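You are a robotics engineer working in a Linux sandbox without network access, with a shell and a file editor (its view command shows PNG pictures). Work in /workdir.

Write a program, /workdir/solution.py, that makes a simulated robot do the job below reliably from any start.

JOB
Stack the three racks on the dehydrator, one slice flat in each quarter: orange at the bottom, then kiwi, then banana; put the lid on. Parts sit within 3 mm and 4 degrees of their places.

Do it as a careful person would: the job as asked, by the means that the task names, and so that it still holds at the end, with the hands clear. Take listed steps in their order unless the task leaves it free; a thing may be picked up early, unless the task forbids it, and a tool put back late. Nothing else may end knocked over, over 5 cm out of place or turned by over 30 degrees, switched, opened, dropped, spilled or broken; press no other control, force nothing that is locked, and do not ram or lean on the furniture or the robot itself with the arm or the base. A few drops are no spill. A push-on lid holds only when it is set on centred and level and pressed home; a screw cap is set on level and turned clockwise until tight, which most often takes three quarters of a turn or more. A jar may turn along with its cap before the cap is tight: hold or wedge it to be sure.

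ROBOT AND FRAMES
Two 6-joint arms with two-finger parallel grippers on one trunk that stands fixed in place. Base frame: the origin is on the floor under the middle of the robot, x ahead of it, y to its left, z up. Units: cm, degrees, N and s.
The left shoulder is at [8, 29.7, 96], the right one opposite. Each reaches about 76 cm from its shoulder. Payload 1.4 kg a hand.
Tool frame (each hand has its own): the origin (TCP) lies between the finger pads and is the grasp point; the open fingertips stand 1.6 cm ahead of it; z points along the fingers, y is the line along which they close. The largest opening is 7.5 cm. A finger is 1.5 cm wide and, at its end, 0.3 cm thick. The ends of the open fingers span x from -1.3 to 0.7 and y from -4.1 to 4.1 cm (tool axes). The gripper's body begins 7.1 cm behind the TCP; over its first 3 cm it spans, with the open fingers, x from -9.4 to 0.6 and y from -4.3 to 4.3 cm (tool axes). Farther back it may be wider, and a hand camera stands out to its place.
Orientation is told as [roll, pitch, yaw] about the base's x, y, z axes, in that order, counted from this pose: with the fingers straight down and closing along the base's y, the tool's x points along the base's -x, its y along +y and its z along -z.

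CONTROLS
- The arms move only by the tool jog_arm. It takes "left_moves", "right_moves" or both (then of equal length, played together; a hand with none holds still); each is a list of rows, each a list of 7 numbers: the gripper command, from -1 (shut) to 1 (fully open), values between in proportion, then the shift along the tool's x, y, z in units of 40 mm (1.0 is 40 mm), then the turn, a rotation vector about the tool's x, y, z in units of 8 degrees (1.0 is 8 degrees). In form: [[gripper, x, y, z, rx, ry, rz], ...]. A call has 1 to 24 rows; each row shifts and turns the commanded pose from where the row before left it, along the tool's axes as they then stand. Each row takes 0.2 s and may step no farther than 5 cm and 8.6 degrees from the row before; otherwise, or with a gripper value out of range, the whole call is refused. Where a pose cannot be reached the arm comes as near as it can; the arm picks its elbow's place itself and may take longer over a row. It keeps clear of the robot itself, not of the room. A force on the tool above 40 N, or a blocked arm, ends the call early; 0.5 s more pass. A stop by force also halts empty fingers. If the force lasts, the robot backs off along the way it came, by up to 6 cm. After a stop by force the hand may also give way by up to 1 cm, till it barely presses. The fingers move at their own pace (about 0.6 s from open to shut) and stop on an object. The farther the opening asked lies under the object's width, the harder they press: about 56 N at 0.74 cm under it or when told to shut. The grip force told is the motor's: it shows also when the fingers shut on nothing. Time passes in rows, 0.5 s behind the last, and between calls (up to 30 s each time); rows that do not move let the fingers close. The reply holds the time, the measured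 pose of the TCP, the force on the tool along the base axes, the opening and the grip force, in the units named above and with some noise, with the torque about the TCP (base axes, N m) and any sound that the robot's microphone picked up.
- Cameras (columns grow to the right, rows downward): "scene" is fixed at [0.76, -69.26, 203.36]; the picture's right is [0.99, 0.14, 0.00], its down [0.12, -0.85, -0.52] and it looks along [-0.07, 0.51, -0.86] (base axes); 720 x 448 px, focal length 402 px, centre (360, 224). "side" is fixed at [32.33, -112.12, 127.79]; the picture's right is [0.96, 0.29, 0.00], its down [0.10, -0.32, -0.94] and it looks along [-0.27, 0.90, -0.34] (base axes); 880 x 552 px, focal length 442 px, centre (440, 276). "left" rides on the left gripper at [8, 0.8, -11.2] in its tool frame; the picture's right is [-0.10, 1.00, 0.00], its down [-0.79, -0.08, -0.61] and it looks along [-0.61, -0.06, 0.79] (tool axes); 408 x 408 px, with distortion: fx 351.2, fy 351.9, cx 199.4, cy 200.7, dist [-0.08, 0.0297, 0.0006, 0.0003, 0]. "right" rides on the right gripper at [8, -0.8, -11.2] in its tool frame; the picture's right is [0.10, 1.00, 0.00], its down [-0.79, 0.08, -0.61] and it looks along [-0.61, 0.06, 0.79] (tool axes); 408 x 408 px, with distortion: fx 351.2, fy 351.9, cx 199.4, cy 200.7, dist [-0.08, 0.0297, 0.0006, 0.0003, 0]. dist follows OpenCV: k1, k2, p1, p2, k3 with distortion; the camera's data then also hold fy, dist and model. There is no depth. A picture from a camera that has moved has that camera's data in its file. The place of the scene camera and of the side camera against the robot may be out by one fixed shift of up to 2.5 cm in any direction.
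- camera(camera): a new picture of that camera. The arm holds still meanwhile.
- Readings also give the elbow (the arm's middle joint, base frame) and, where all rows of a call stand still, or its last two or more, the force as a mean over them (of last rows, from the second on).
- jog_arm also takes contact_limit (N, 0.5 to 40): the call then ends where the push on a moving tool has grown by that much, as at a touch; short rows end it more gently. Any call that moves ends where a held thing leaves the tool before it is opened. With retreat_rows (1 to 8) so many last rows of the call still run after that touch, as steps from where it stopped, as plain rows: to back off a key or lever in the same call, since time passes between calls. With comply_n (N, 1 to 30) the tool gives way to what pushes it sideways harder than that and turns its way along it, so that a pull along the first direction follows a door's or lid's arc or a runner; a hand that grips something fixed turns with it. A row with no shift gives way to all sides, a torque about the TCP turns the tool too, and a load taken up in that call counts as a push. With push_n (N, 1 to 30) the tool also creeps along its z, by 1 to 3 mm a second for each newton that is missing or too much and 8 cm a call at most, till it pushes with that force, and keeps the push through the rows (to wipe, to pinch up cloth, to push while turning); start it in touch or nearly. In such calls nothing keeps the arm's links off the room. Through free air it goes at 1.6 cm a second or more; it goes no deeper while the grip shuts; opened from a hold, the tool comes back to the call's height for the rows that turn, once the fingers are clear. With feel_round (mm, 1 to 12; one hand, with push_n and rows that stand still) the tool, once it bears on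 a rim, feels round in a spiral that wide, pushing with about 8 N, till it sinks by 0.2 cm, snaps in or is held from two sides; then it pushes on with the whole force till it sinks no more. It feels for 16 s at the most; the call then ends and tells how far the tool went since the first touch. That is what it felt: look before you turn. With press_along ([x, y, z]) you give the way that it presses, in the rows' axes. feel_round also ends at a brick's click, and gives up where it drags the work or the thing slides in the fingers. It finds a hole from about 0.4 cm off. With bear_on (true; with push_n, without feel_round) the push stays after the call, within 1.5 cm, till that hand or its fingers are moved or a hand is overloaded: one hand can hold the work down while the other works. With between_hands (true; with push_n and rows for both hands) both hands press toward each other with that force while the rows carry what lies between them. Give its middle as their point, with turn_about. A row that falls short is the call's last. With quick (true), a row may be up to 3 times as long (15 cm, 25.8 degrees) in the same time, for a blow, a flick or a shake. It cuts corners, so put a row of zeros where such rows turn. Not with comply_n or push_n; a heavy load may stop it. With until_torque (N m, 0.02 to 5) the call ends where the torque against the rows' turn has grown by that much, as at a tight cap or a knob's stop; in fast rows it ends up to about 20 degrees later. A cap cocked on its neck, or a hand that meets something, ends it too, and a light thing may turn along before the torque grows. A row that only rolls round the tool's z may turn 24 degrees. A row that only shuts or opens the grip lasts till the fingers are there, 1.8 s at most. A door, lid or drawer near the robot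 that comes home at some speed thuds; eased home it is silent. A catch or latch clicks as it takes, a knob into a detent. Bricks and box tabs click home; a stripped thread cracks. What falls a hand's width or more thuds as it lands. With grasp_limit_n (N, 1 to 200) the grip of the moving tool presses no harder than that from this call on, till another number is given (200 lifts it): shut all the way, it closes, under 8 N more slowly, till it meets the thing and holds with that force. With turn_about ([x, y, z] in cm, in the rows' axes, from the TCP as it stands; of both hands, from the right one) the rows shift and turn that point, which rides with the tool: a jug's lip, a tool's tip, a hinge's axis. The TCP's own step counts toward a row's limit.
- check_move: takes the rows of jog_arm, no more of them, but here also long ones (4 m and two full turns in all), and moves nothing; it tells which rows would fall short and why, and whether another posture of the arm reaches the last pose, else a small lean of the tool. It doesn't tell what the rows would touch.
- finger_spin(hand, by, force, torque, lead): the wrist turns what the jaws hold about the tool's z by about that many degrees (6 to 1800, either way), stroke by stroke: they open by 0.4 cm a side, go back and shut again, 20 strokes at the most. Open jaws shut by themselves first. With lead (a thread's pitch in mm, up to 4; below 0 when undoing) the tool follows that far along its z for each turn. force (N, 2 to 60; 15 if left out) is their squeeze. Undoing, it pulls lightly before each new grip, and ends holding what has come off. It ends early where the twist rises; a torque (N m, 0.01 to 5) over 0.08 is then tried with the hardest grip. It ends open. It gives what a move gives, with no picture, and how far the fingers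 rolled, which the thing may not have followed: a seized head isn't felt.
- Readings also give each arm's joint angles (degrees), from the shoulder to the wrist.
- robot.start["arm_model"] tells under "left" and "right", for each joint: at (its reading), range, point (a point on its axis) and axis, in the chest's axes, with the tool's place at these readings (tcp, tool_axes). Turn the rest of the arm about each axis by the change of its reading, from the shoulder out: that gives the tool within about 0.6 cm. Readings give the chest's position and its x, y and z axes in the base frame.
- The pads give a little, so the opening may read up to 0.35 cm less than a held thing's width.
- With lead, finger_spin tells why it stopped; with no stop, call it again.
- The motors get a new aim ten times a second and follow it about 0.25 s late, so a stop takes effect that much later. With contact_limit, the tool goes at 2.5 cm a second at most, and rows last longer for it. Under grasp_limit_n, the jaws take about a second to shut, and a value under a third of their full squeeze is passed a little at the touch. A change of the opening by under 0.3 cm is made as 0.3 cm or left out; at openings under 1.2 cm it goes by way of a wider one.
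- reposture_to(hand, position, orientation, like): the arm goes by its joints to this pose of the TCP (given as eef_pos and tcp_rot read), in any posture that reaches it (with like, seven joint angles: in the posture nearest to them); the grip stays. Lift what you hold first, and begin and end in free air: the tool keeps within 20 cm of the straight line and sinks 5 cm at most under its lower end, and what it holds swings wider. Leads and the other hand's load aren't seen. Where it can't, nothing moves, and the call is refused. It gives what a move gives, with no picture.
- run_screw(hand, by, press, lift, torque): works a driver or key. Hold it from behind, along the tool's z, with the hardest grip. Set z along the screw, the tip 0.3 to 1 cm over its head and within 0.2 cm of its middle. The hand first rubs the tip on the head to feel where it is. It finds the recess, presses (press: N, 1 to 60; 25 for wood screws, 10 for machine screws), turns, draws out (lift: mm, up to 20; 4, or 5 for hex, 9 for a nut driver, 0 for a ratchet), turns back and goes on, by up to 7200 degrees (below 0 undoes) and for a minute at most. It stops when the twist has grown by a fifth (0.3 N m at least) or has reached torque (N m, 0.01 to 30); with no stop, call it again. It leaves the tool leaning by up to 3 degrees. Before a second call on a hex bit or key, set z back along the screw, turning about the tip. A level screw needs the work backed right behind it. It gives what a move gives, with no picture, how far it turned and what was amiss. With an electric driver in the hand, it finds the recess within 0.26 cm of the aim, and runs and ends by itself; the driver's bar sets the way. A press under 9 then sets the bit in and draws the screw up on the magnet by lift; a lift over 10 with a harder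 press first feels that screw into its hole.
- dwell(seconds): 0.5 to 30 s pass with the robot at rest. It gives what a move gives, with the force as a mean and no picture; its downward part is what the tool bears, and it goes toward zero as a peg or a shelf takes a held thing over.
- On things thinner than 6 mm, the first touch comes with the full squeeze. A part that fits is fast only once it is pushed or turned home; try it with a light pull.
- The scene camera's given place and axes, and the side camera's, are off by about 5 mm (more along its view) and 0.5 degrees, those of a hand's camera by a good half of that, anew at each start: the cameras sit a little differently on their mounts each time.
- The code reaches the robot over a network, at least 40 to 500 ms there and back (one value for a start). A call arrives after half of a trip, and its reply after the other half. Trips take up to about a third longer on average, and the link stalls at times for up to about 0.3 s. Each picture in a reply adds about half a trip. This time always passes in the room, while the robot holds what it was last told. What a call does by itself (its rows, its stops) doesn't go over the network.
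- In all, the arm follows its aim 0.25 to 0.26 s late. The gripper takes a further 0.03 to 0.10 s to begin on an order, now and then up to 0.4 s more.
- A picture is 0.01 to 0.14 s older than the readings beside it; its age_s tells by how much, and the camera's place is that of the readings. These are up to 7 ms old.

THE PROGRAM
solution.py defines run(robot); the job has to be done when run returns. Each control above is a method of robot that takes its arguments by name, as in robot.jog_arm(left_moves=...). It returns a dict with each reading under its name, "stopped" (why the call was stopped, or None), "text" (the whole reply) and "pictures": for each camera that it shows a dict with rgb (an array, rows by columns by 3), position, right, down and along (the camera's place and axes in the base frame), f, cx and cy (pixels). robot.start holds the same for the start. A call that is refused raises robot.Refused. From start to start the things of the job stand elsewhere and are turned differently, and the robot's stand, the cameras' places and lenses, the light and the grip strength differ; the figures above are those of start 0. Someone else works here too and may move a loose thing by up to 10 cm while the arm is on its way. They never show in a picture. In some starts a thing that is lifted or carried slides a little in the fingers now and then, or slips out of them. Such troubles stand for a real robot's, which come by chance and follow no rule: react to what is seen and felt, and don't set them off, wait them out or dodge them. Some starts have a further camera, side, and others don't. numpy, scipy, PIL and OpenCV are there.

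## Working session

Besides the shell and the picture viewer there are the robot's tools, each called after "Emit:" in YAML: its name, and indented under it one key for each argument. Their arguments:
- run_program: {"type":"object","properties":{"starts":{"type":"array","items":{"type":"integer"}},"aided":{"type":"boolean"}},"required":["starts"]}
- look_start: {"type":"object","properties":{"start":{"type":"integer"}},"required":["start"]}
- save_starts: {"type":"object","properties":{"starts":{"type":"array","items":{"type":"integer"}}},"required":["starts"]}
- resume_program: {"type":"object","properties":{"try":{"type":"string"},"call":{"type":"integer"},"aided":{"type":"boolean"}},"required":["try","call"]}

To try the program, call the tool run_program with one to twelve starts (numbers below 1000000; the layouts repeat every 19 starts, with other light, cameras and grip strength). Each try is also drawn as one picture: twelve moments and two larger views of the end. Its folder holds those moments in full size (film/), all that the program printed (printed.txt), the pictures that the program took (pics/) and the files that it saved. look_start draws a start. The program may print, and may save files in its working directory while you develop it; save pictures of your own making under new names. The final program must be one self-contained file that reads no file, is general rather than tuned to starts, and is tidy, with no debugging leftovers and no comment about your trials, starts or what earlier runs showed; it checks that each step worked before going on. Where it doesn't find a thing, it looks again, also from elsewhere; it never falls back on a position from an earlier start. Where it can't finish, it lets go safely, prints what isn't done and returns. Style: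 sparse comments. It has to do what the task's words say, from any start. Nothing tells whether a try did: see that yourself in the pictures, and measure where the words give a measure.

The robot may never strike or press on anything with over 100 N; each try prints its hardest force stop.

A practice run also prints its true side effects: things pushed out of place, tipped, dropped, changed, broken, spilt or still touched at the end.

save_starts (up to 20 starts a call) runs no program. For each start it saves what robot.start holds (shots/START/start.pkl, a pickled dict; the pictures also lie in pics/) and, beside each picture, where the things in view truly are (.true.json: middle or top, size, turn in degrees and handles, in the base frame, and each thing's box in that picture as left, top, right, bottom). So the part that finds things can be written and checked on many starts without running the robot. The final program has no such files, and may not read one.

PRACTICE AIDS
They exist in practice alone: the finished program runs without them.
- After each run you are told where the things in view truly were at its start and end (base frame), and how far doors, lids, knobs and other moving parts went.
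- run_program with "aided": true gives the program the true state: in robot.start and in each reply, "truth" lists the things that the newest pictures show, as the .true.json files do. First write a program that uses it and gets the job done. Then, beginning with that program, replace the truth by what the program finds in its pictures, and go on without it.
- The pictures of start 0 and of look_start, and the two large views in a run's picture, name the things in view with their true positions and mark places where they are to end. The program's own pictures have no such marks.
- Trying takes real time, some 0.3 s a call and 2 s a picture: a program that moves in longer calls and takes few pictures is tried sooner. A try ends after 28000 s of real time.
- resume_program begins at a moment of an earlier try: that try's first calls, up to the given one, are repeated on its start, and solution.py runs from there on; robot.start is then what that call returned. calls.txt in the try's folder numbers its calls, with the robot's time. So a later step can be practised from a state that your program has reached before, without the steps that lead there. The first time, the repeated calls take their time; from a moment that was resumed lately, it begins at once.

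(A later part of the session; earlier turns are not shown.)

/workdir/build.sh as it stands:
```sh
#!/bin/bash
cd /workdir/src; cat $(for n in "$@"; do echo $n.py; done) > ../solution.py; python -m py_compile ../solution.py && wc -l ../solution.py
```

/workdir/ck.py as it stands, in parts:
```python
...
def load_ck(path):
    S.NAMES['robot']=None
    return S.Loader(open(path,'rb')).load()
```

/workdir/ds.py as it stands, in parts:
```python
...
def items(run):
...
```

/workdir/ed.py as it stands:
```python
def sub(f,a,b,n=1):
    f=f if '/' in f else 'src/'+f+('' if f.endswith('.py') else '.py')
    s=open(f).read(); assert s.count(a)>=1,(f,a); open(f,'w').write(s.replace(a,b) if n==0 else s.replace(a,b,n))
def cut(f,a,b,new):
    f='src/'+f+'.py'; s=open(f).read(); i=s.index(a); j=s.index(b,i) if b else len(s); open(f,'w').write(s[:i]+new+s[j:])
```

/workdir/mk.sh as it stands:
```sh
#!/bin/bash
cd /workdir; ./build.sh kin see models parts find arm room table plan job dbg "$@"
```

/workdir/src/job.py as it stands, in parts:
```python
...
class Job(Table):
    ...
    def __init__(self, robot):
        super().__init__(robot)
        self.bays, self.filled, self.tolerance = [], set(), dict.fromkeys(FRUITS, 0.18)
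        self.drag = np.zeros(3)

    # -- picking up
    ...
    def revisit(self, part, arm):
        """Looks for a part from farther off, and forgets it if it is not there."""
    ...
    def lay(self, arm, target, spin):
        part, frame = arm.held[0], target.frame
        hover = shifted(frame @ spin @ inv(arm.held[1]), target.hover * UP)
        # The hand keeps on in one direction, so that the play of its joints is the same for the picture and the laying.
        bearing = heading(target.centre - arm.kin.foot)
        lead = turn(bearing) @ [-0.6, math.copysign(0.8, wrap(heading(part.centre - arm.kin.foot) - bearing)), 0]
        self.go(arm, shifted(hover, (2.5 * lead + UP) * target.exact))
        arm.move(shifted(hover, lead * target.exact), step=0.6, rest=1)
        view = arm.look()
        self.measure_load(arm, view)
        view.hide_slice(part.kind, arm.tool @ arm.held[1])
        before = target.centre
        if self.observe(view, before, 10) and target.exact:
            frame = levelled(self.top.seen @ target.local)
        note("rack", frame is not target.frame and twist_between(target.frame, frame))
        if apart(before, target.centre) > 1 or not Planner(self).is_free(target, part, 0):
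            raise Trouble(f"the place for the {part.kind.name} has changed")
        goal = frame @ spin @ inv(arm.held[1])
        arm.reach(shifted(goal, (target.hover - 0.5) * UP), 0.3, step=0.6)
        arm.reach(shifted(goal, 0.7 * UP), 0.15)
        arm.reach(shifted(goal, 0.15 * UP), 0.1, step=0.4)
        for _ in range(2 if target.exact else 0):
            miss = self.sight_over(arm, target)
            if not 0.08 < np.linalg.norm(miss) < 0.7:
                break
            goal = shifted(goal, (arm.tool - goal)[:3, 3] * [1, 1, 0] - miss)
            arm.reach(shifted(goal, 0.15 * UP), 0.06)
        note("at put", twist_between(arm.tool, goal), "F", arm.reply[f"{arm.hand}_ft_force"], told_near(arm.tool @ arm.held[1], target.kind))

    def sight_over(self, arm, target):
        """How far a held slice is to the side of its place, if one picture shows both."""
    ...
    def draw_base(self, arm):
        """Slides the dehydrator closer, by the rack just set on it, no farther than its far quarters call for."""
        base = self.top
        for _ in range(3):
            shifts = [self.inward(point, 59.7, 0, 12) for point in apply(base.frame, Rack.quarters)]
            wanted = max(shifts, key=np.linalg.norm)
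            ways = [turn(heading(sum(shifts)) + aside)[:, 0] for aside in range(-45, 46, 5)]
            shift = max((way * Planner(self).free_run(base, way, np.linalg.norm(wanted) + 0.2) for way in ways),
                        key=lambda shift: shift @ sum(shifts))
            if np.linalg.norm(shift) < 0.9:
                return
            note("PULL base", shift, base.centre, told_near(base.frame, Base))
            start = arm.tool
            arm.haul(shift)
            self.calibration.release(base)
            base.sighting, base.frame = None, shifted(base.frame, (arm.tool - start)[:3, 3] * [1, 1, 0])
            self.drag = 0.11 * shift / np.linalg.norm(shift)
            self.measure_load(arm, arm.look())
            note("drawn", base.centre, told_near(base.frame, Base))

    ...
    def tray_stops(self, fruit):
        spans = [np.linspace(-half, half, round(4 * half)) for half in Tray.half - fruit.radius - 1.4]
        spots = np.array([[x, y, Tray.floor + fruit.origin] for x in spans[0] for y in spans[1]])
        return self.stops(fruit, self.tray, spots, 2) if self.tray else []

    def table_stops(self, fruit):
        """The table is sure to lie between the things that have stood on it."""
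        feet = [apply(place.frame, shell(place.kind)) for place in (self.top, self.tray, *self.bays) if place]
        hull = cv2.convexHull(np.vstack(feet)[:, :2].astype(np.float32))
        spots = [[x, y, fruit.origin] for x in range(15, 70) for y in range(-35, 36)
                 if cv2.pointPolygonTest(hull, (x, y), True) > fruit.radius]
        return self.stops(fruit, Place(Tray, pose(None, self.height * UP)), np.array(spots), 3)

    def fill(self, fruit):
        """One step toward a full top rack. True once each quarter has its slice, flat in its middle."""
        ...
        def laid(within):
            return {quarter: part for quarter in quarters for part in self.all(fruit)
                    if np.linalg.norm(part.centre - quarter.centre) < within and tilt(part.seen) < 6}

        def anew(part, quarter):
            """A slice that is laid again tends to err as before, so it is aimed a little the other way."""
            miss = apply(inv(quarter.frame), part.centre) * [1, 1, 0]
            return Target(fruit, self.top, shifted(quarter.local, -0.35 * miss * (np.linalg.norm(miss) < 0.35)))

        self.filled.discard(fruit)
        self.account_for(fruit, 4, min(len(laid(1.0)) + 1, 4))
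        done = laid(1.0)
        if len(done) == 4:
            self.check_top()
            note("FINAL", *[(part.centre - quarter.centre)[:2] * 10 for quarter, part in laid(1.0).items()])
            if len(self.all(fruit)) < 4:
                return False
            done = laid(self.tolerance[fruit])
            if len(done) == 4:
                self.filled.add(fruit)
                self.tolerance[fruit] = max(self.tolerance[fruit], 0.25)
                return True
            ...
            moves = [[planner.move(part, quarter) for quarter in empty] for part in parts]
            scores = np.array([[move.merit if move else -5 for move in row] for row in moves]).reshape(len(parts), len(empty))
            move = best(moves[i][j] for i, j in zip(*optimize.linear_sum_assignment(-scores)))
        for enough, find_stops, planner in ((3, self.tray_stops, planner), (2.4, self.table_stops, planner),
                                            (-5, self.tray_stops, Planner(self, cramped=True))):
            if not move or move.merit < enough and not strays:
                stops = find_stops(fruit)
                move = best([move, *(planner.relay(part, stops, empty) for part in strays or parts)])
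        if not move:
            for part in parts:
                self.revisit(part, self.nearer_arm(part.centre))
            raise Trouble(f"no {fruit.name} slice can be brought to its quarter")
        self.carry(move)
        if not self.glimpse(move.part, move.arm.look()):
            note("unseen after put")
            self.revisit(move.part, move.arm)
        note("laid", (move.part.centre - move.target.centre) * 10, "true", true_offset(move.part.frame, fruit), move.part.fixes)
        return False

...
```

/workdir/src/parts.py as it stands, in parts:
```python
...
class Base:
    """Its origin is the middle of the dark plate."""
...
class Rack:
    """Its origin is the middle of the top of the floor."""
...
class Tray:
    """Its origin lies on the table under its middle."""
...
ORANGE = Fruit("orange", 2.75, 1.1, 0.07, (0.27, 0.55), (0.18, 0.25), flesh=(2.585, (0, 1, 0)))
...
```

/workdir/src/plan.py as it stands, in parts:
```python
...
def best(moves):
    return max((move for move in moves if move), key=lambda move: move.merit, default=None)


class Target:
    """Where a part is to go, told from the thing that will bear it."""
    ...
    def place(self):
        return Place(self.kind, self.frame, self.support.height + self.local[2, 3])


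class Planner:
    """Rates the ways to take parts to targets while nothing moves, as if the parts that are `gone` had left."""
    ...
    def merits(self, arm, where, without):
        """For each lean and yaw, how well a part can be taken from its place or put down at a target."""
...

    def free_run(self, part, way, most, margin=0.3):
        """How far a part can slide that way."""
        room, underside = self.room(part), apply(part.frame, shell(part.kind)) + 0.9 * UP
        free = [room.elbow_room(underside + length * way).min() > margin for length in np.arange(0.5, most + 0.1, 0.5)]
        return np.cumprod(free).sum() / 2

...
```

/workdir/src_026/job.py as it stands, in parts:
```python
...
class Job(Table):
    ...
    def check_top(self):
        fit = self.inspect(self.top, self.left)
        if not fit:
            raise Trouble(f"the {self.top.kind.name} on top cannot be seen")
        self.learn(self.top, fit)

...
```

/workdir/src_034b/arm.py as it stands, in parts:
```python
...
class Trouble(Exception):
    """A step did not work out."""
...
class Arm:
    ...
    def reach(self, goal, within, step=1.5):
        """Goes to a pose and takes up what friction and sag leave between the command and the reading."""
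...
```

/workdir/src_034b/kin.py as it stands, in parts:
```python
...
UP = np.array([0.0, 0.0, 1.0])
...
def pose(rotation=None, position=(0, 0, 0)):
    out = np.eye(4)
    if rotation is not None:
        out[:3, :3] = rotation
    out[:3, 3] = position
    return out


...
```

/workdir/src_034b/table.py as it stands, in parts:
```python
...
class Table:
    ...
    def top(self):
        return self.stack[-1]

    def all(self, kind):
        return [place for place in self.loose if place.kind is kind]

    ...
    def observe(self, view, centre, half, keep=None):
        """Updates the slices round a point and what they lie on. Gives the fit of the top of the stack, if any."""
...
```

View /workdir/runs/035_start88/film.png

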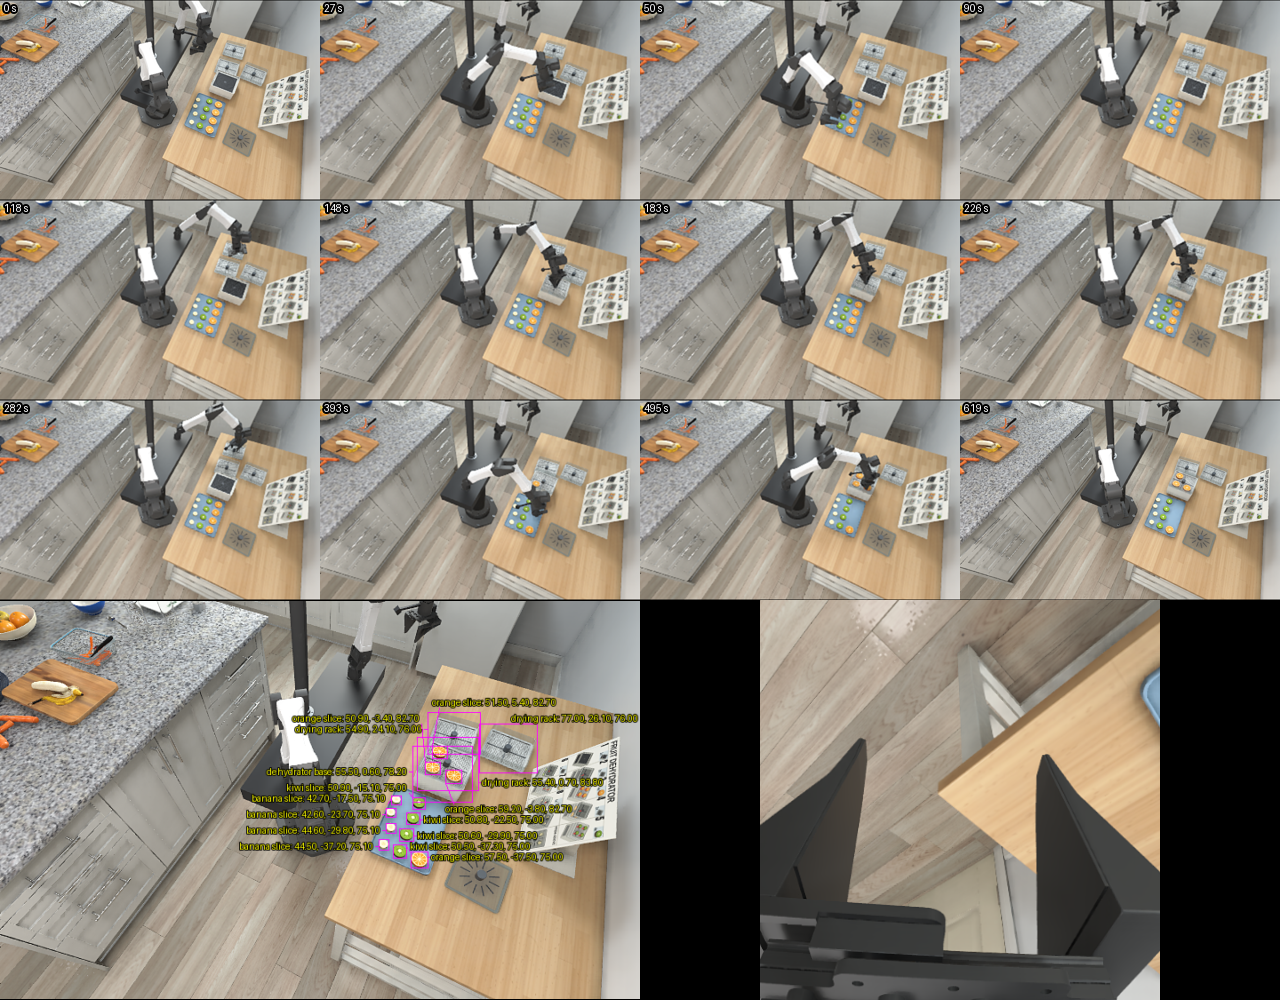

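```bash
cd /workdir && cat ck.py; ls runs/035_start88/ck*; cat > n2.py <<'E'
from ck import *
np.set_printoptions(precision=1,suppress=True,linewidth=200)
job=load_ck('runs/035_start88/ck333.pkl'); print(job.top.centre, job.top.yaw, job.tray.centre, job.tray.yaw, [a.kin.foot for a in job.arms], Tray.half)
fruit=ORANGE
qs=[Target(fruit, job.top, pose(None,m)) for m in Rack.quarters+fruit.origin*UP]
P=Planner(job)
for q in qs:
    for a in job.arms: print(q.centre,a.hand,P.merits(a,q,None).max(1))
for p in job.all(fruit):
    for a in job.arms: print(p.centre,a.hand,P.merits(a,p,p).max(1))
for st in job.tray_stops(fruit)+job.table_stops(fruit):
    print('stop',st.centre, 'R put',P.merits(job.right,st,None).max(1),'\n        L pick',P.merits(job.left,st.place(),None).max(1))
print([b.centre for b in job.bays]); print(Base.solids)
E
python3 n2.py
```

```text
import os,sys,pickle
sys.path.insert(0,'/workdir')
import solution as S
from solution import *
S.note=lambda *a: None
def load_ck(path):
    S.NAMES['robot']=None
    return S.Loader(open(path,'rb')).load()
runs/035_start88/ck137.pkl
runs/035_start88/ck161.pkl
runs/035_start88/ck177.pkl
runs/035_start88/ck218.pkl
runs/035_start88/ck222.pkl
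runs/035_start88/ck256.pkl
runs/035_start88/ck289.pkl
runs/035_start88/ck307.pkl
runs/035_start88/ck331.pkl
runs/035_start88/ck333.pkl
runs/035_start88/ck335.pkl
runs/035_start88/ck337.pkl
runs/035_start88/ck339.pkl
runs/035_start88/ck341.pkl
runs/035_start88/ck343.pkl
runs/035_start88/ck345.pkl
runs/035_start88/ck347.pkl
runs/035_start88/ck57.pkl
[56.1  0.7 81.9] -93.78287749759023 [ 52.  -25.7  73.7] 89.17552837110966 [array([ 6. , 30. , 91.9]), array([  6. , -30. ,  91.9])] [15.6 11.1]
[52.   5.3 83. ] left [-inf -inf -inf -inf  0.6  1.   1.4  1.5  1.5  1.5  1.5  1.5  1.2 -inf -inf]
[52.   5.3 83. ] right [-inf -inf -inf -inf -inf -inf -inf  0.9  1.3  1.5  1.4  1.5  1.2 -inf -inf]
[60.8  4.8 83. ] left [-inf -inf -inf -inf -inf -inf -inf -inf -inf  0.9  1.2  1.4  1.2  1.2 -inf]
[60.8  4.8 83. ] right [-inf -inf -inf -inf -inf -inf -inf -inf -inf -inf -inf -inf  0.5  0.8 -inf]
[51.5 -3.4 83. ] left [-inf -inf -inf -inf -inf -inf  0.9  1.3  1.7  1.8  1.7  1.7  1.3 -inf -inf]
[51.5 -3.4 83. ] right [-inf -inf -inf -inf -inf  0.6  0.9  1.2  1.5  1.5  1.5  1.5  1.1 -inf -inf]
[60.2 -4.  83. ] left [-inf -inf -inf -inf -inf -inf -inf -inf -inf -inf  0.8  1.   1.   1.3 -inf]
[60.2 -4.  83. ] right [-inf -inf -inf -inf -inf -inf -inf -inf -inf -inf  0.6  0.8  0.8  1.1 -inf]
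[ 58.1 -37.   75.3] left [-inf -inf -inf -inf -inf -inf -inf -inf -inf -inf -inf -inf -inf -inf -inf]
[ 58.1 -37.   75.3] right [-inf -inf -inf  2.4  2.7  3.1  3.3  3.4  3.4  3.5  3.5  3.6  3.6  3.  -inf]
[51.7 -3.5 83. ] left [-inf -inf -inf -inf -inf -inf  1.2  1.7  1.8  1.8  1.6  1.5 -inf -inf -inf]
[51.7 -3.5 83. ] right [-inf -inf -inf -inf  0.6  0.1  0.2  0.6  1.   1.2  1.3  1.1 -inf -inf -inf]
[52.2  5.4 83. ] left [-inf -inf -inf -inf  0.8  0.3  0.7  1.3  1.2  1.3  1.2  1.2 -inf -inf -inf]
[52.2  5.4 83. ] right [-inf -inf -inf -inf -inf -inf -inf  1.2  1.3  1.6  1.3  1.3 -inf -inf -inf]
[59.9 -3.9 83. ] left [-inf -inf -inf -inf -inf -inf -inf -inf -inf -inf  3.   1.3 -inf  1.5 -inf]
[59.9 -3.9 83. ] right [-inf -inf -inf -inf -inf -inf -inf -inf -inf  0.7  0.8  0.6  0.1  1.  -inf]
stop [ 56.5 -17.9  75.3] R put [-inf -inf -inf  3.2  3.6  4.   4.   4.   4.   4.   4.   4.   3.7  2.  -inf] 
        L pick [-inf -inf -inf -inf -inf -inf -inf -inf -inf -inf -inf -inf -inf -inf -inf]
stop [ 56.5 -19.9  75.3] R put [-inf -inf  0.5  3.3  3.7  4.   4.   4.   4.   4.   4.   4.   3.5  2.  -inf] 
        L pick [-inf -inf -inf -inf -inf -inf -inf -inf -inf -inf -inf -inf -inf -inf -inf]
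stop [ 58.5 -18.4  75.3] R put [-inf -inf -inf -inf  3.2  3.6  3.9  3.9  3.9  3.9  3.9  4.   3.7  2.6 -inf] 
        L pick [-inf -inf -inf -inf -inf -inf -inf -inf -inf -inf -inf -inf -inf -inf -inf]
stop [ 56.9 -22.   75.3] R put [-inf -inf -inf  3.3  3.7  4.   4.   4.   4.   4.   4.   4.   3.6  2.5 -inf] 
        L pick [-inf -inf -inf -inf -inf -inf -inf -inf -inf -inf -inf -inf -inf -inf -inf]
stop [ 58.5 -20.5  75.3] R put [-inf -inf -inf -inf  3.3  3.7  4.   4.   4.   4.   4.   4.   3.7  2.3 -inf] 
        L pick [-inf -inf -inf -inf -inf -inf -inf -inf -inf -inf -inf -inf -inf -inf -inf]
stop [ 56.9 -24.   75.3] R put [-inf -inf  2.6  3.4  3.8  4.   4.   4.   4.   4.   4.   4.   3.6  2.6 -inf] 
        L pick [-inf -inf -inf -inf -inf -inf -inf -inf -inf -inf -inf -inf -inf -inf -inf]
[array([56. , 24.7, 74.7]), array([55.9, 24.6, 74.7]), array([56.5, 48.9, 74.7])]
[[0.0, 0.0, 9.0, 9.0, 0.0, 0, True], [-8.8, 0.0, 0.2, 9.0, 0.0, 1.17, False], [0.0, -8.8, 9.0, 0.2, 0.0, 1.17, False], [8.8, 0.0, 0.2, 9.0, 0.0, 1.17, False], [0.0, 8.8, 9.0, 0.2, 0.0, 1.17, False]]
```

```bash
cd /workdir && grep "haul\|PULL" runs/035_start88/notes.txt | cut -c1-150 | awk 'NR%2==1 || /PULL/' | head -60
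```

```text
[78 148 p3] PULL base [-9.5  -0.14  0.  ] [65.85  0.66 81.65] T[64.5, 0.3, 78.2] 87 t0
[80 150 p3] haul [-0.23 -0.09  0.2 ] [-0.5 -2.  -2.4 -0.1 -1.2  0.2] [4.6, -0.8, -2.8]
[82 152 p3] haul [-0.31 -0.05  0.36] [-1.2 -2.1 -4.2 -0.2 -0.5  0.2] [0.1, 0.3, -1.6]
[84 154 p3] haul [-0.27 -0.04  0.1 ] [ 0.6 -1.8 -2.2  0.  -0.1 -0.1] [1.9, -0.5, -0.3]
[86 157 p3] haul [-0.34  0.    0.19] [ 0.5 -1.8 -3.4 -0.1 -1.3  0.1] [7.2, -4.1, -0.8]
[88 159 p3] haul [-0.42 -0.03  0.25] [ 0.4 -2.5 -4.2 -0.5 -0.3  0.1] [4.7, -2.5, -0.5]
[90 161 p3] haul [-0.46 -0.1   0.17] [ 1.  -3.3 -3.6 -0.1 -0.7  0.1] [6.8, -2.6, 2.0]
[92 163 p3] haul [-0.59 -0.05  0.15] [ 2.  -3.6 -4.5 -0.1 -0.3  0.1] [3.2, -1.9, -0.9]
[94 165 p3] haul [-0.81  0.02  0.1 ] [ 3.9 -4.2 -5.9  0.1  0.   0.1] [6.6, -2.7, 1.0]
[96 167 p3] haul [-1.01  0.08  0.09] [ 5.2 -4.8 -7.2 -0.3 -0.2  0. ] [8.1, -3.3, 1.8]
[98 169 p3] haul [-1.58  0.17 -0.12] [10.4 -7.  -9.8 -0.6  0.2 -0.1] [8.4, -1.7, 1.4]
[100 171 p3] haul [-2.7   0.27 -0.14] [ 17.2 -12.3 -17.1  -0.4   0.9  -0.2] [8.2, -1.6, 0.4]
[102 173 p3] haul [-3.68  0.05 -0.1 ] [ 21.6 -19.4 -22.6   0.    0.7   0. ] [8.5, -0.4, -0.2]
[104 175 p3] haul [-4.73  0.01  0.08] [ 26.1 -25.3 -30.3  -0.1   0.2   0.1] [7.7, 0.6, -0.2]
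[106 178 p3] haul [-5.46 -0.03  0.07] [ 30.1 -29.6 -34.6  -0.    0.2  -0.1] [7.8, 0.0, -0.1]
[108 180 p3] haul [-6.25 -0.09 -0.01] [ 35.  -34.3 -38.8   0.3   0.2  -0. ] [6.2, 0.4, -1.2]
[110 182 p3] haul [-7.07 -0.13 -0.02] [ 39.5 -39.1 -43.7   0.2   0.2  -0. ] [7.8, -0.3, -0.1]
[112 184 p3] haul [-7.75 -0.12  0.07] [ 42.8 -42.6 -48.5  -0.   -0.1  -0. ] [7.1, 0.1, -0.2]
[114 186 p3] haul [-8.6  -0.04  0.11] [ 47.6 -46.6 -54.5  -0.   -0.4   0. ] [6.7, -0.6, -0.3]
[116 188 p3] haul [-9.04 -0.12  0.03] [ 50.4 -49.6 -56.4  -0.2  -0.    0.1] [8.0, 0.7, 0.3]
[119 191 p4] PULL base [-1.    0.01  0.  ] [56.51  0.56 81.65] T[55.7, 0.5, 78.2] 86 t0
[121 194 p4] haul [-0.08  0.05  0.17] [-0.7  0.  -1.8 -0.4 -0.8  0.2] [2.9, 0.2, -0.9]
[123 196 p4] haul [-0.12 -0.03  0.26] [-1.4 -0.9 -2.4 -0.2 -0.3  0.3] [1.1, 1.0, -1.0]
[125 198 p4] haul [-0.2  -0.11  0.2 ] [-0.8 -2.  -2.2  0.4 -0.5 -0.1] [2.9, -0.2, 0.3]
[127 200 p4] haul [-0.17  0.    0.15] [-0.1 -0.9 -2.1 -0.  -0.8 -0.2] [4.6, -1.0, 0.7]
[129 202 p4] haul [-0.31 -0.07  0.17] [ 0.2 -2.3 -2.8 -0.4 -0.5 -0.2] [3.4, -0.5, -0.2]
[131 204 p4] haul [-0.4  -0.08  0.17] [ 0.7 -2.8 -3.4 -0.1 -0.4 -0.2] [3.3, 1.0, 0.1]
[133 206 p4] haul [-0.82  0.   -0.08] [ 5.2 -4.4 -4.7  0.3  0.3 -0.6] [-0.1, 2.3, 4.7]
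[201 304 p18] PULL base [-1.   -0.03  0.  ] [56.64  0.84 81.67] T[55.7, 0.5, 78.2] 86 t0
[202 306 p18] haul [-0.1  -0.04  0.03] [ 0.4 -0.9 -0.6 -0.1 -0.7  0. ] [3.1, -1.7, 1.5]
[204 308 p18] haul [-0.27 -0.06  0.03] [ 1.6 -2.  -1.2 -0.2 -0.6  0.1] [1.1, -0.3, -0.6]
[206 310 p18] haul [-0.35 -0.11  0.12] [ 1.5 -2.9 -2.2 -0.6 -0.9  0.2] [6.5, -0.6, -0.2]
[208 312 p18] haul [-0.49 -0.18  0.18] [ 1.9 -4.3 -3.   0.1 -0.7  0.1] [4.1, -0.6, -1.2]
[210 314 p18] haul [-0.58 -0.1   0.17] [ 2.9 -4.1 -3.5 -0.  -0.8  0.1] [5.2, -3.2, 1.1]
[212 316 p18] haul [-0.62 -0.06  0.09] [ 3.9 -4.  -3.1 -0.1 -0.5  0. ] [7.1, -0.9, 0.7]
[214 318 p18] haul [-0.83  0.03  0.1 ] [ 5.8 -4.3 -4.2 -0.5 -0.2 -0.1] [4.8, -0.3, -0.4]
```

```bash
cd /workdir && python3 - <<'E'
from ed import *
sub('job','free_run(base, way, np.linalg.norm(wanted) + 0.2)','free_run(base, way, 1.08 * np.linalg.norm(wanted) + 0.15)')
sub('job','''        if not move:
            for part in parts:
                self.revisit(''','''        if not move:
            # A slice that is laid can move over and leave a quarter that is easier to reach.
            move = best(Planner(self).move(part, quarter) for left, part in done.items() for quarter in empty
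                        if any(Planner(self, part).move(other, left) for other in parts))
        if not move:
            for part in parts:
                self.revisit(''')
E
cat > src/exp23.py <<'E'

RESUME='/workdir/runs/035_start88/ck331.pkl'
E
./mk.sh exp23; cat > n3.py <<'E'
from ck import *
np.set_printoptions(precision=1,suppress=True,linewidth=200)
job=load_ck('runs/035_start88/ck331.pkl')
import time;t=time.time()
def carry(m): print(m.arm.hand,m.part.centre,m.target.centre,m.lean,m.merit,time.time()-t); raise SystemExit
job.carry=carry
job.fill(ORANGE)
E
python3 n3.py; sed -n 270,277p runs/035_start88/calls.txt; wc -l runs/035_start88/calls.txt
```

```text
2361 ../solution.py
left [59.9 -3.9 83. ] [60.8  4.8 83. ] 40 2.0252687026711 15.453335762023926
270 406.1 s jog_arm
271 408.4 s jog_arm
272 409.4 s jog_arm
273 410.7 s jog_arm
274 411.8 s jog_arm
275 413.0 s jog_arm
276 414.0 s jog_arm
277 415.1 s jog_arm
350 runs/035_start88/calls.txt
```

```bash
cd /workdir && python3 - <<'E'
from ed import *
cut('job','''        if not move:
            # A slice that is laid''','''        if not move:
            for part in parts:
                self.revisit(''','''        move = move or Planner(self).make_way(done, parts, empty)
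''')
sub('plan','''    def free_run(self''','''    def make_way(self, laid, waiting, targets):
        """The best move of a laid slice on to a target, so that a waiting one can have its place."""
        moves = []
        for place, part in laid.items():
            first, then = best(self.move(part, target) for target in targets), Planner(self.table, part)
            second = first and best(then.move(other, place) for other in waiting)
            moves.append(second and first._replace(merit=min(first.merit, second.merit)))
        return best(moves)

    def free_run(self''')
E
./mk.sh exp23; python3 n3.py
```

```text
2367 ../solution.py
left [59.9 -3.9 83. ] [60.8  4.8 83. ] 40 2.0252687026711 15.202159404754639
```

Emit:
resume_program:
  try: "035_start88"
  call: 331
  aided: true

```text
start 88: the program ran to its end; ended at 2091 s after 697 calls; force stops 0; side effects: none; picture: runs/036_start88/film.png
truly, at the start (base frame, cm): dehydrator base middle [56.8, 2.7, 78.2], turned -93.0 degrees; drying rack middle [55.1, 24.4, 76.0], turned -89.0 degrees; orange slice middle [57.9, -15.3, 75.0], turned 89.0 degrees; orange slice middle [57.8, -22.7, 75.0], turned 139.0 degrees; orange slice middle [57.6, -30.1, 75.0], turned -171.0 degrees; orange slice middle [57.5, -37.5, 75.0], turned -121.0 degrees; drying rack middle [77.0, 26.1, 76.0], turned -97.0 degrees; kiwi slice middle [50.9, -15.1, 75.0], turned 89.0 degrees; kiwi slice middle [50.8, -22.5, 75.0], turned 139.0 degrees; kiwi slice middle [50.6, -29.9, 75.0], turned -171.0 degrees; kiwi slice middle [50.5, -37.3, 75.0], turned -121.0 degrees; drying rack middle [56.1, 48.6, 76.0], turned 91.0 degrees; banana slice middle [42.7, -17.5, 75.1], turned -107.0 degrees; banana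 slice middle [42.6, -23.7, 75.1], turned 151.0 degrees; banana slice middle [44.6, -29.8, 75.1], turned -171.0 degrees; banana slice middle [44.5, -37.2, 75.1], turned -121.0 degrees
truly, at the end (base frame, cm): dehydrator base middle [64.5, 0.3, 78.2], turned -93.0 degrees; drying rack middle [54.9, 24.3, 76.0], turned -89.0 degrees; orange slice middle [59.3, -3.9, 81.8], turned 25.0 degrees; orange slice middle [51.2, 5.8, 74.5], turned 136.0 degrees; orange slice middle [51.0, -3.4, 74.5], turned 175.0 degrees; orange slice middle [50.6, -3.0, 75.6], turned -97.0 degrees; drying rack middle [77.0, 26.1, 76.0], turned -97.0 degrees; kiwi slice middle [50.9, -15.1, 75.0], turned 89.0 degrees; kiwi slice middle [50.8, -22.5, 75.0], turned 139.0 degrees; kiwi slice middle [50.6, -29.9, 75.0], turned -171.0 degrees; kiwi slice middle [50.5, -37.3, 75.0], turned -121.0 degrees; drying rack middle [58.2, 49.3, 76.0], turned 90.0 degrees; banana slice middle [42.7, -17.5, 75.1], turned -107.0 degrees; banana slice middle [42.6, -23.7, 75.1], turned 151.0 degrees; banana slice middle [44.6, -29.8, 75.1], turned -171.0 degrees; banana slice middle [44.5, -37.2, 75.1], turned -121.0 degrees
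gave up no orange was found
```

```bash
cd /workdir; grep -v "haul\|pinch\|ck$" runs/036_start88/notes.txt | cut -c1-190 | head -30; sed -n 328,340p runs/036_start88/calls.txt
```

```text
[331 0 p-1] MOVE orange left 2.03 lean 40 [59.91 -3.87 83.04] to [60.83  4.76 83.01]  True
[336 533 p0] seen orange [-0.5  1.4 -6.6  0.1 -0.2  0. ] err[ 6.  2. -0.] t0
[342 543 p0] TROUBLE the left hand fell short
[344 545 p0] MOVE orange left 1.06 lean 36 [51.67 -3.46 83.05] to [60.83  4.76 83.01]  True
[352 573 p4] unseen orange
[352 573 p4] TROUBLE the orange lies elsewhere
[357 588 p5] forget banana [ 60.27 -12.97  75.65]
[361 597 p7] MOVE orange right 3.85 lean 28 [ 57.7  -37.43  75.31] to [51.51 -3.4  83.01]  True
[363 603 p8] seen orange [ 0.   0.  -0.6 -0.2  0.  -0. ] err[ 4.  3. -4.] t0
[367 610 p8] at grasp [-0.3 -0.2  0.2 -0.2  0.3  0. ] lag [-0.7 -1.1  2.2 -0.1  0.2  0.1] F [-1.0, 0.0, 1.8]
[373 620 p9] load 1.00 39 [ 0.8  0.1  1.8 -0.  -0.1 -0. ] err[ 9. -1. -6.] t0 2.70
[373 620 p9] rack [0. 0. 0. 0. 0. 0.]
[381 630 p10] load 1.00 38 [ 0.1 -0.1 -0.  -0.2 -0.2 -0. ] err[ 9. -2. -5.] t1 2.20
[381 630 p10] low None None
[381 630 p10] at put [ 1.3 -0.1  0.9 -0.   0.2 -0.1] F [-1.5, -0.8, -0.9] T[50.7, -3.2, 83.1] 5 t1
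[384 632 p11] unseen after put
[390 644 p14] laid [0. 0. 0.] true (array([27.22, -4.78]), 0, 1.1) 0
[467 805 p49] TROUBLE no orange was found
[537 963 p81] TROUBLE no orange was found
[607 1122 p113] TROUBLE no orange was found
[677 1281 p145] TROUBLE no orange was found
[747 1438 p177] TROUBLE no orange was found
[817 1596 p209] TROUBLE no orange was found
[887 1756 p241] TROUBLE no orange was found
[957 1916 p273] TROUBLE no orange was found
[1027 2075 p305] TROUBLE no orange was found
[1027 2075 p305] GAVE UP no orange was found
328 498.5 s camera
329 499.6 s jog_arm
330 501.2 s jog_arm
331 501.4 s camera
332 522.4 s jog_arm
333 524.6 s jog_arm
334 530.1 s jog_arm
335 532.6 s jog_arm
336 532.7 s camera
337 536.9 s jog_arm
338 538.6 s jog_arm
339 539.6 s jog_arm
340 540.7 s jog_arm
```

View /workdir/runs/036_start88/film.png

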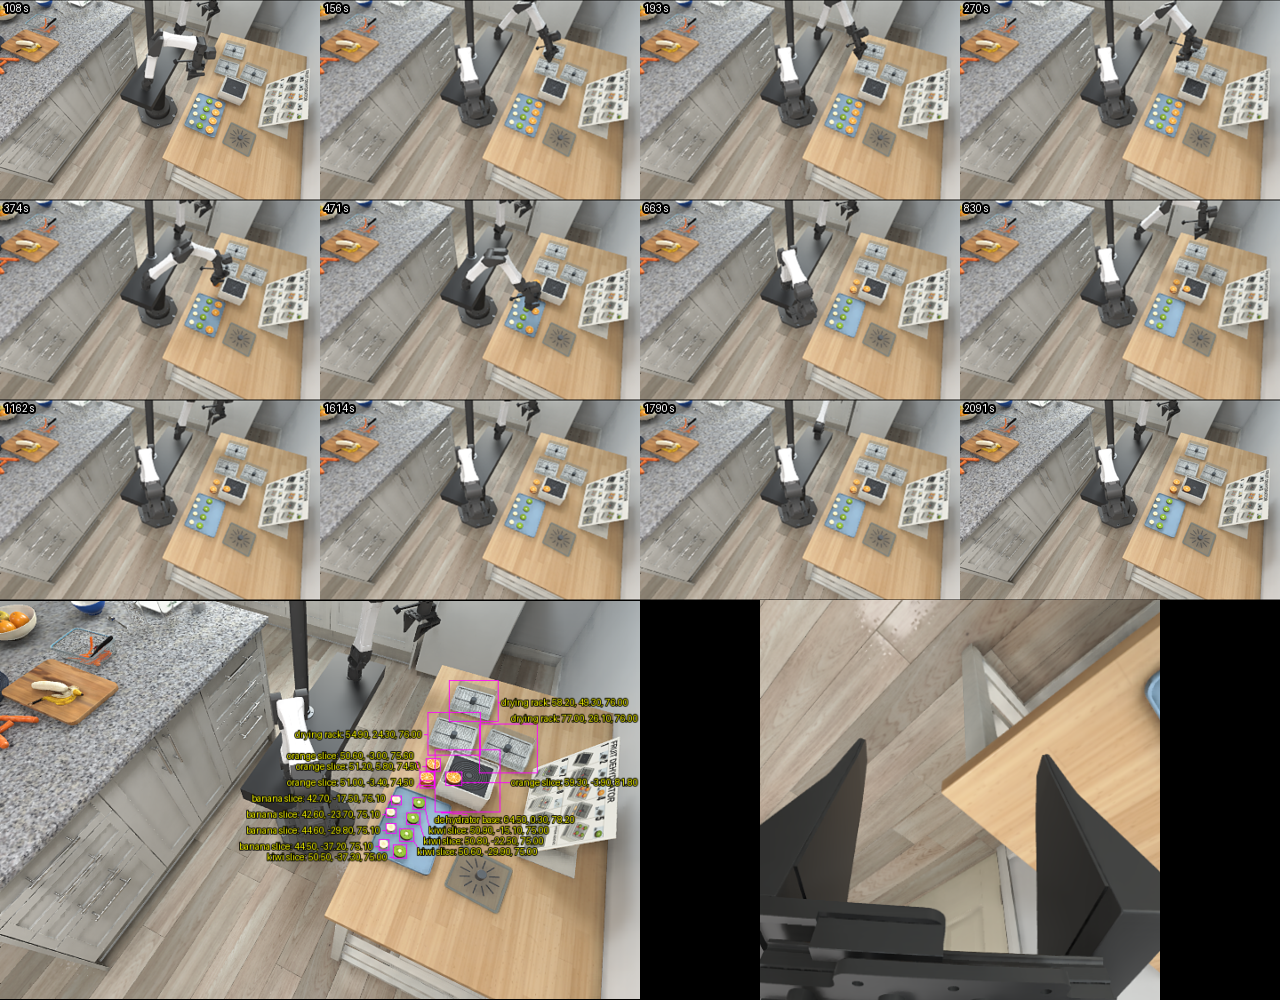

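```bash
cd /workdir && python3 - <<'E'
import glob,re,collections
c=collections.Counter()
for f in sorted(glob.glob('runs/03[34]_*/notes.txt')+glob.glob('runs/029_*/notes.txt')):
    cur=None
    for l in open(f):
        t=l.split('] ',1)[1]
        if t.startswith('MOVE'): cur=dict(exact=t.strip().endswith('True'),hover=None,low=[],line=l[:90]) if re.match('MOVE (orange|kiwi|banana)',t) else None
        elif cur and t.startswith('rack '): cur['hover']='[0. 0. 0. 0. 0. 0.]' not in t and 'False' not in t and not re.fullmatch(r'rack \[[-0. ]*\]\n',t)
        elif cur and t.startswith('low'): cur['low'].append('None' not in t)
        elif cur and t.startswith('at put') and cur['exact']:
            k=(cur['hover'],any(cur['low'])); c[k]+=1
            if k==(False,False): print(f,cur['line'])
print(c)
E
```

```text
runs/029_start20/notes.txt [84 178 p29] MOVE orange left 6.14 lean 32 [54.38 -5.54 75.32] to [53.91 23.57 83.02]  Tru
runs/033_start49/notes.txt [105 207 p34] MOVE orange left 6.09 lean 28 [37.59 12.43 75.7 ] to [38.6  31.48 83.4 ]  Tr
runs/033_start49/notes.txt [266 476 p67] MOVE kiwi left 5.68 lean 32 [31.53 20.88 75.79] to [38.73 31.44 86.79]  True
runs/034_start66/notes.txt [181 356 p50] MOVE orange left 5.33 lean 28 [46.54 20.36 75.73] to [45.19 35.22 83.43]  Tr
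runs/034_start66/notes.txt [286 540 p70] MOVE kiwi left 6.94 lean 28 [36.73  7.22 75.72] to [45.09 35.31 86.72]  True
Counter({(True, True): 461, (True, False): 32, (False, True): 9, (False, False): 5})
```

```bash
cd /workdir && python3 - <<'E'
from ed import *
sub('job','''        self.drag = np.zeros(3)
''','''        self.drag, self.just_checked = np.zeros(3), False
''')
sub('job','''        if self.observe(view, before, 10) and target.exact:
            frame =''','''        shown = self.observe(view, before, 10)
        if shown and target.exact:
            frame =''')
sub('job','''            miss = self.sight_over(arm, target)
            if not 0.08''','''            miss = self.sight_over(arm, target)
            shown = shown or miss.any() or self.just_checked
            if not shown:
                self.top.sighting = None
                raise Trouble("the rack does not show")
            if not 0.08''')
sub('job','''        self.filled.discard(fruit)
''','''        self.filled.discard(fruit)
        self.just_checked = not self.top.sighting
        if self.just_checked:
            self.check_top()
''')
E
./mk.sh; grep -n "def recover" -A18 src/job.py | head -5
```

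```text
2373 ../solution.py
243:    def recover(self):
244-        """Frees the hands after a step that failed."""
245-        for arm in self.arms:
246-            if arm.held and arm.holds():
247-                part = arm.held[0]
```

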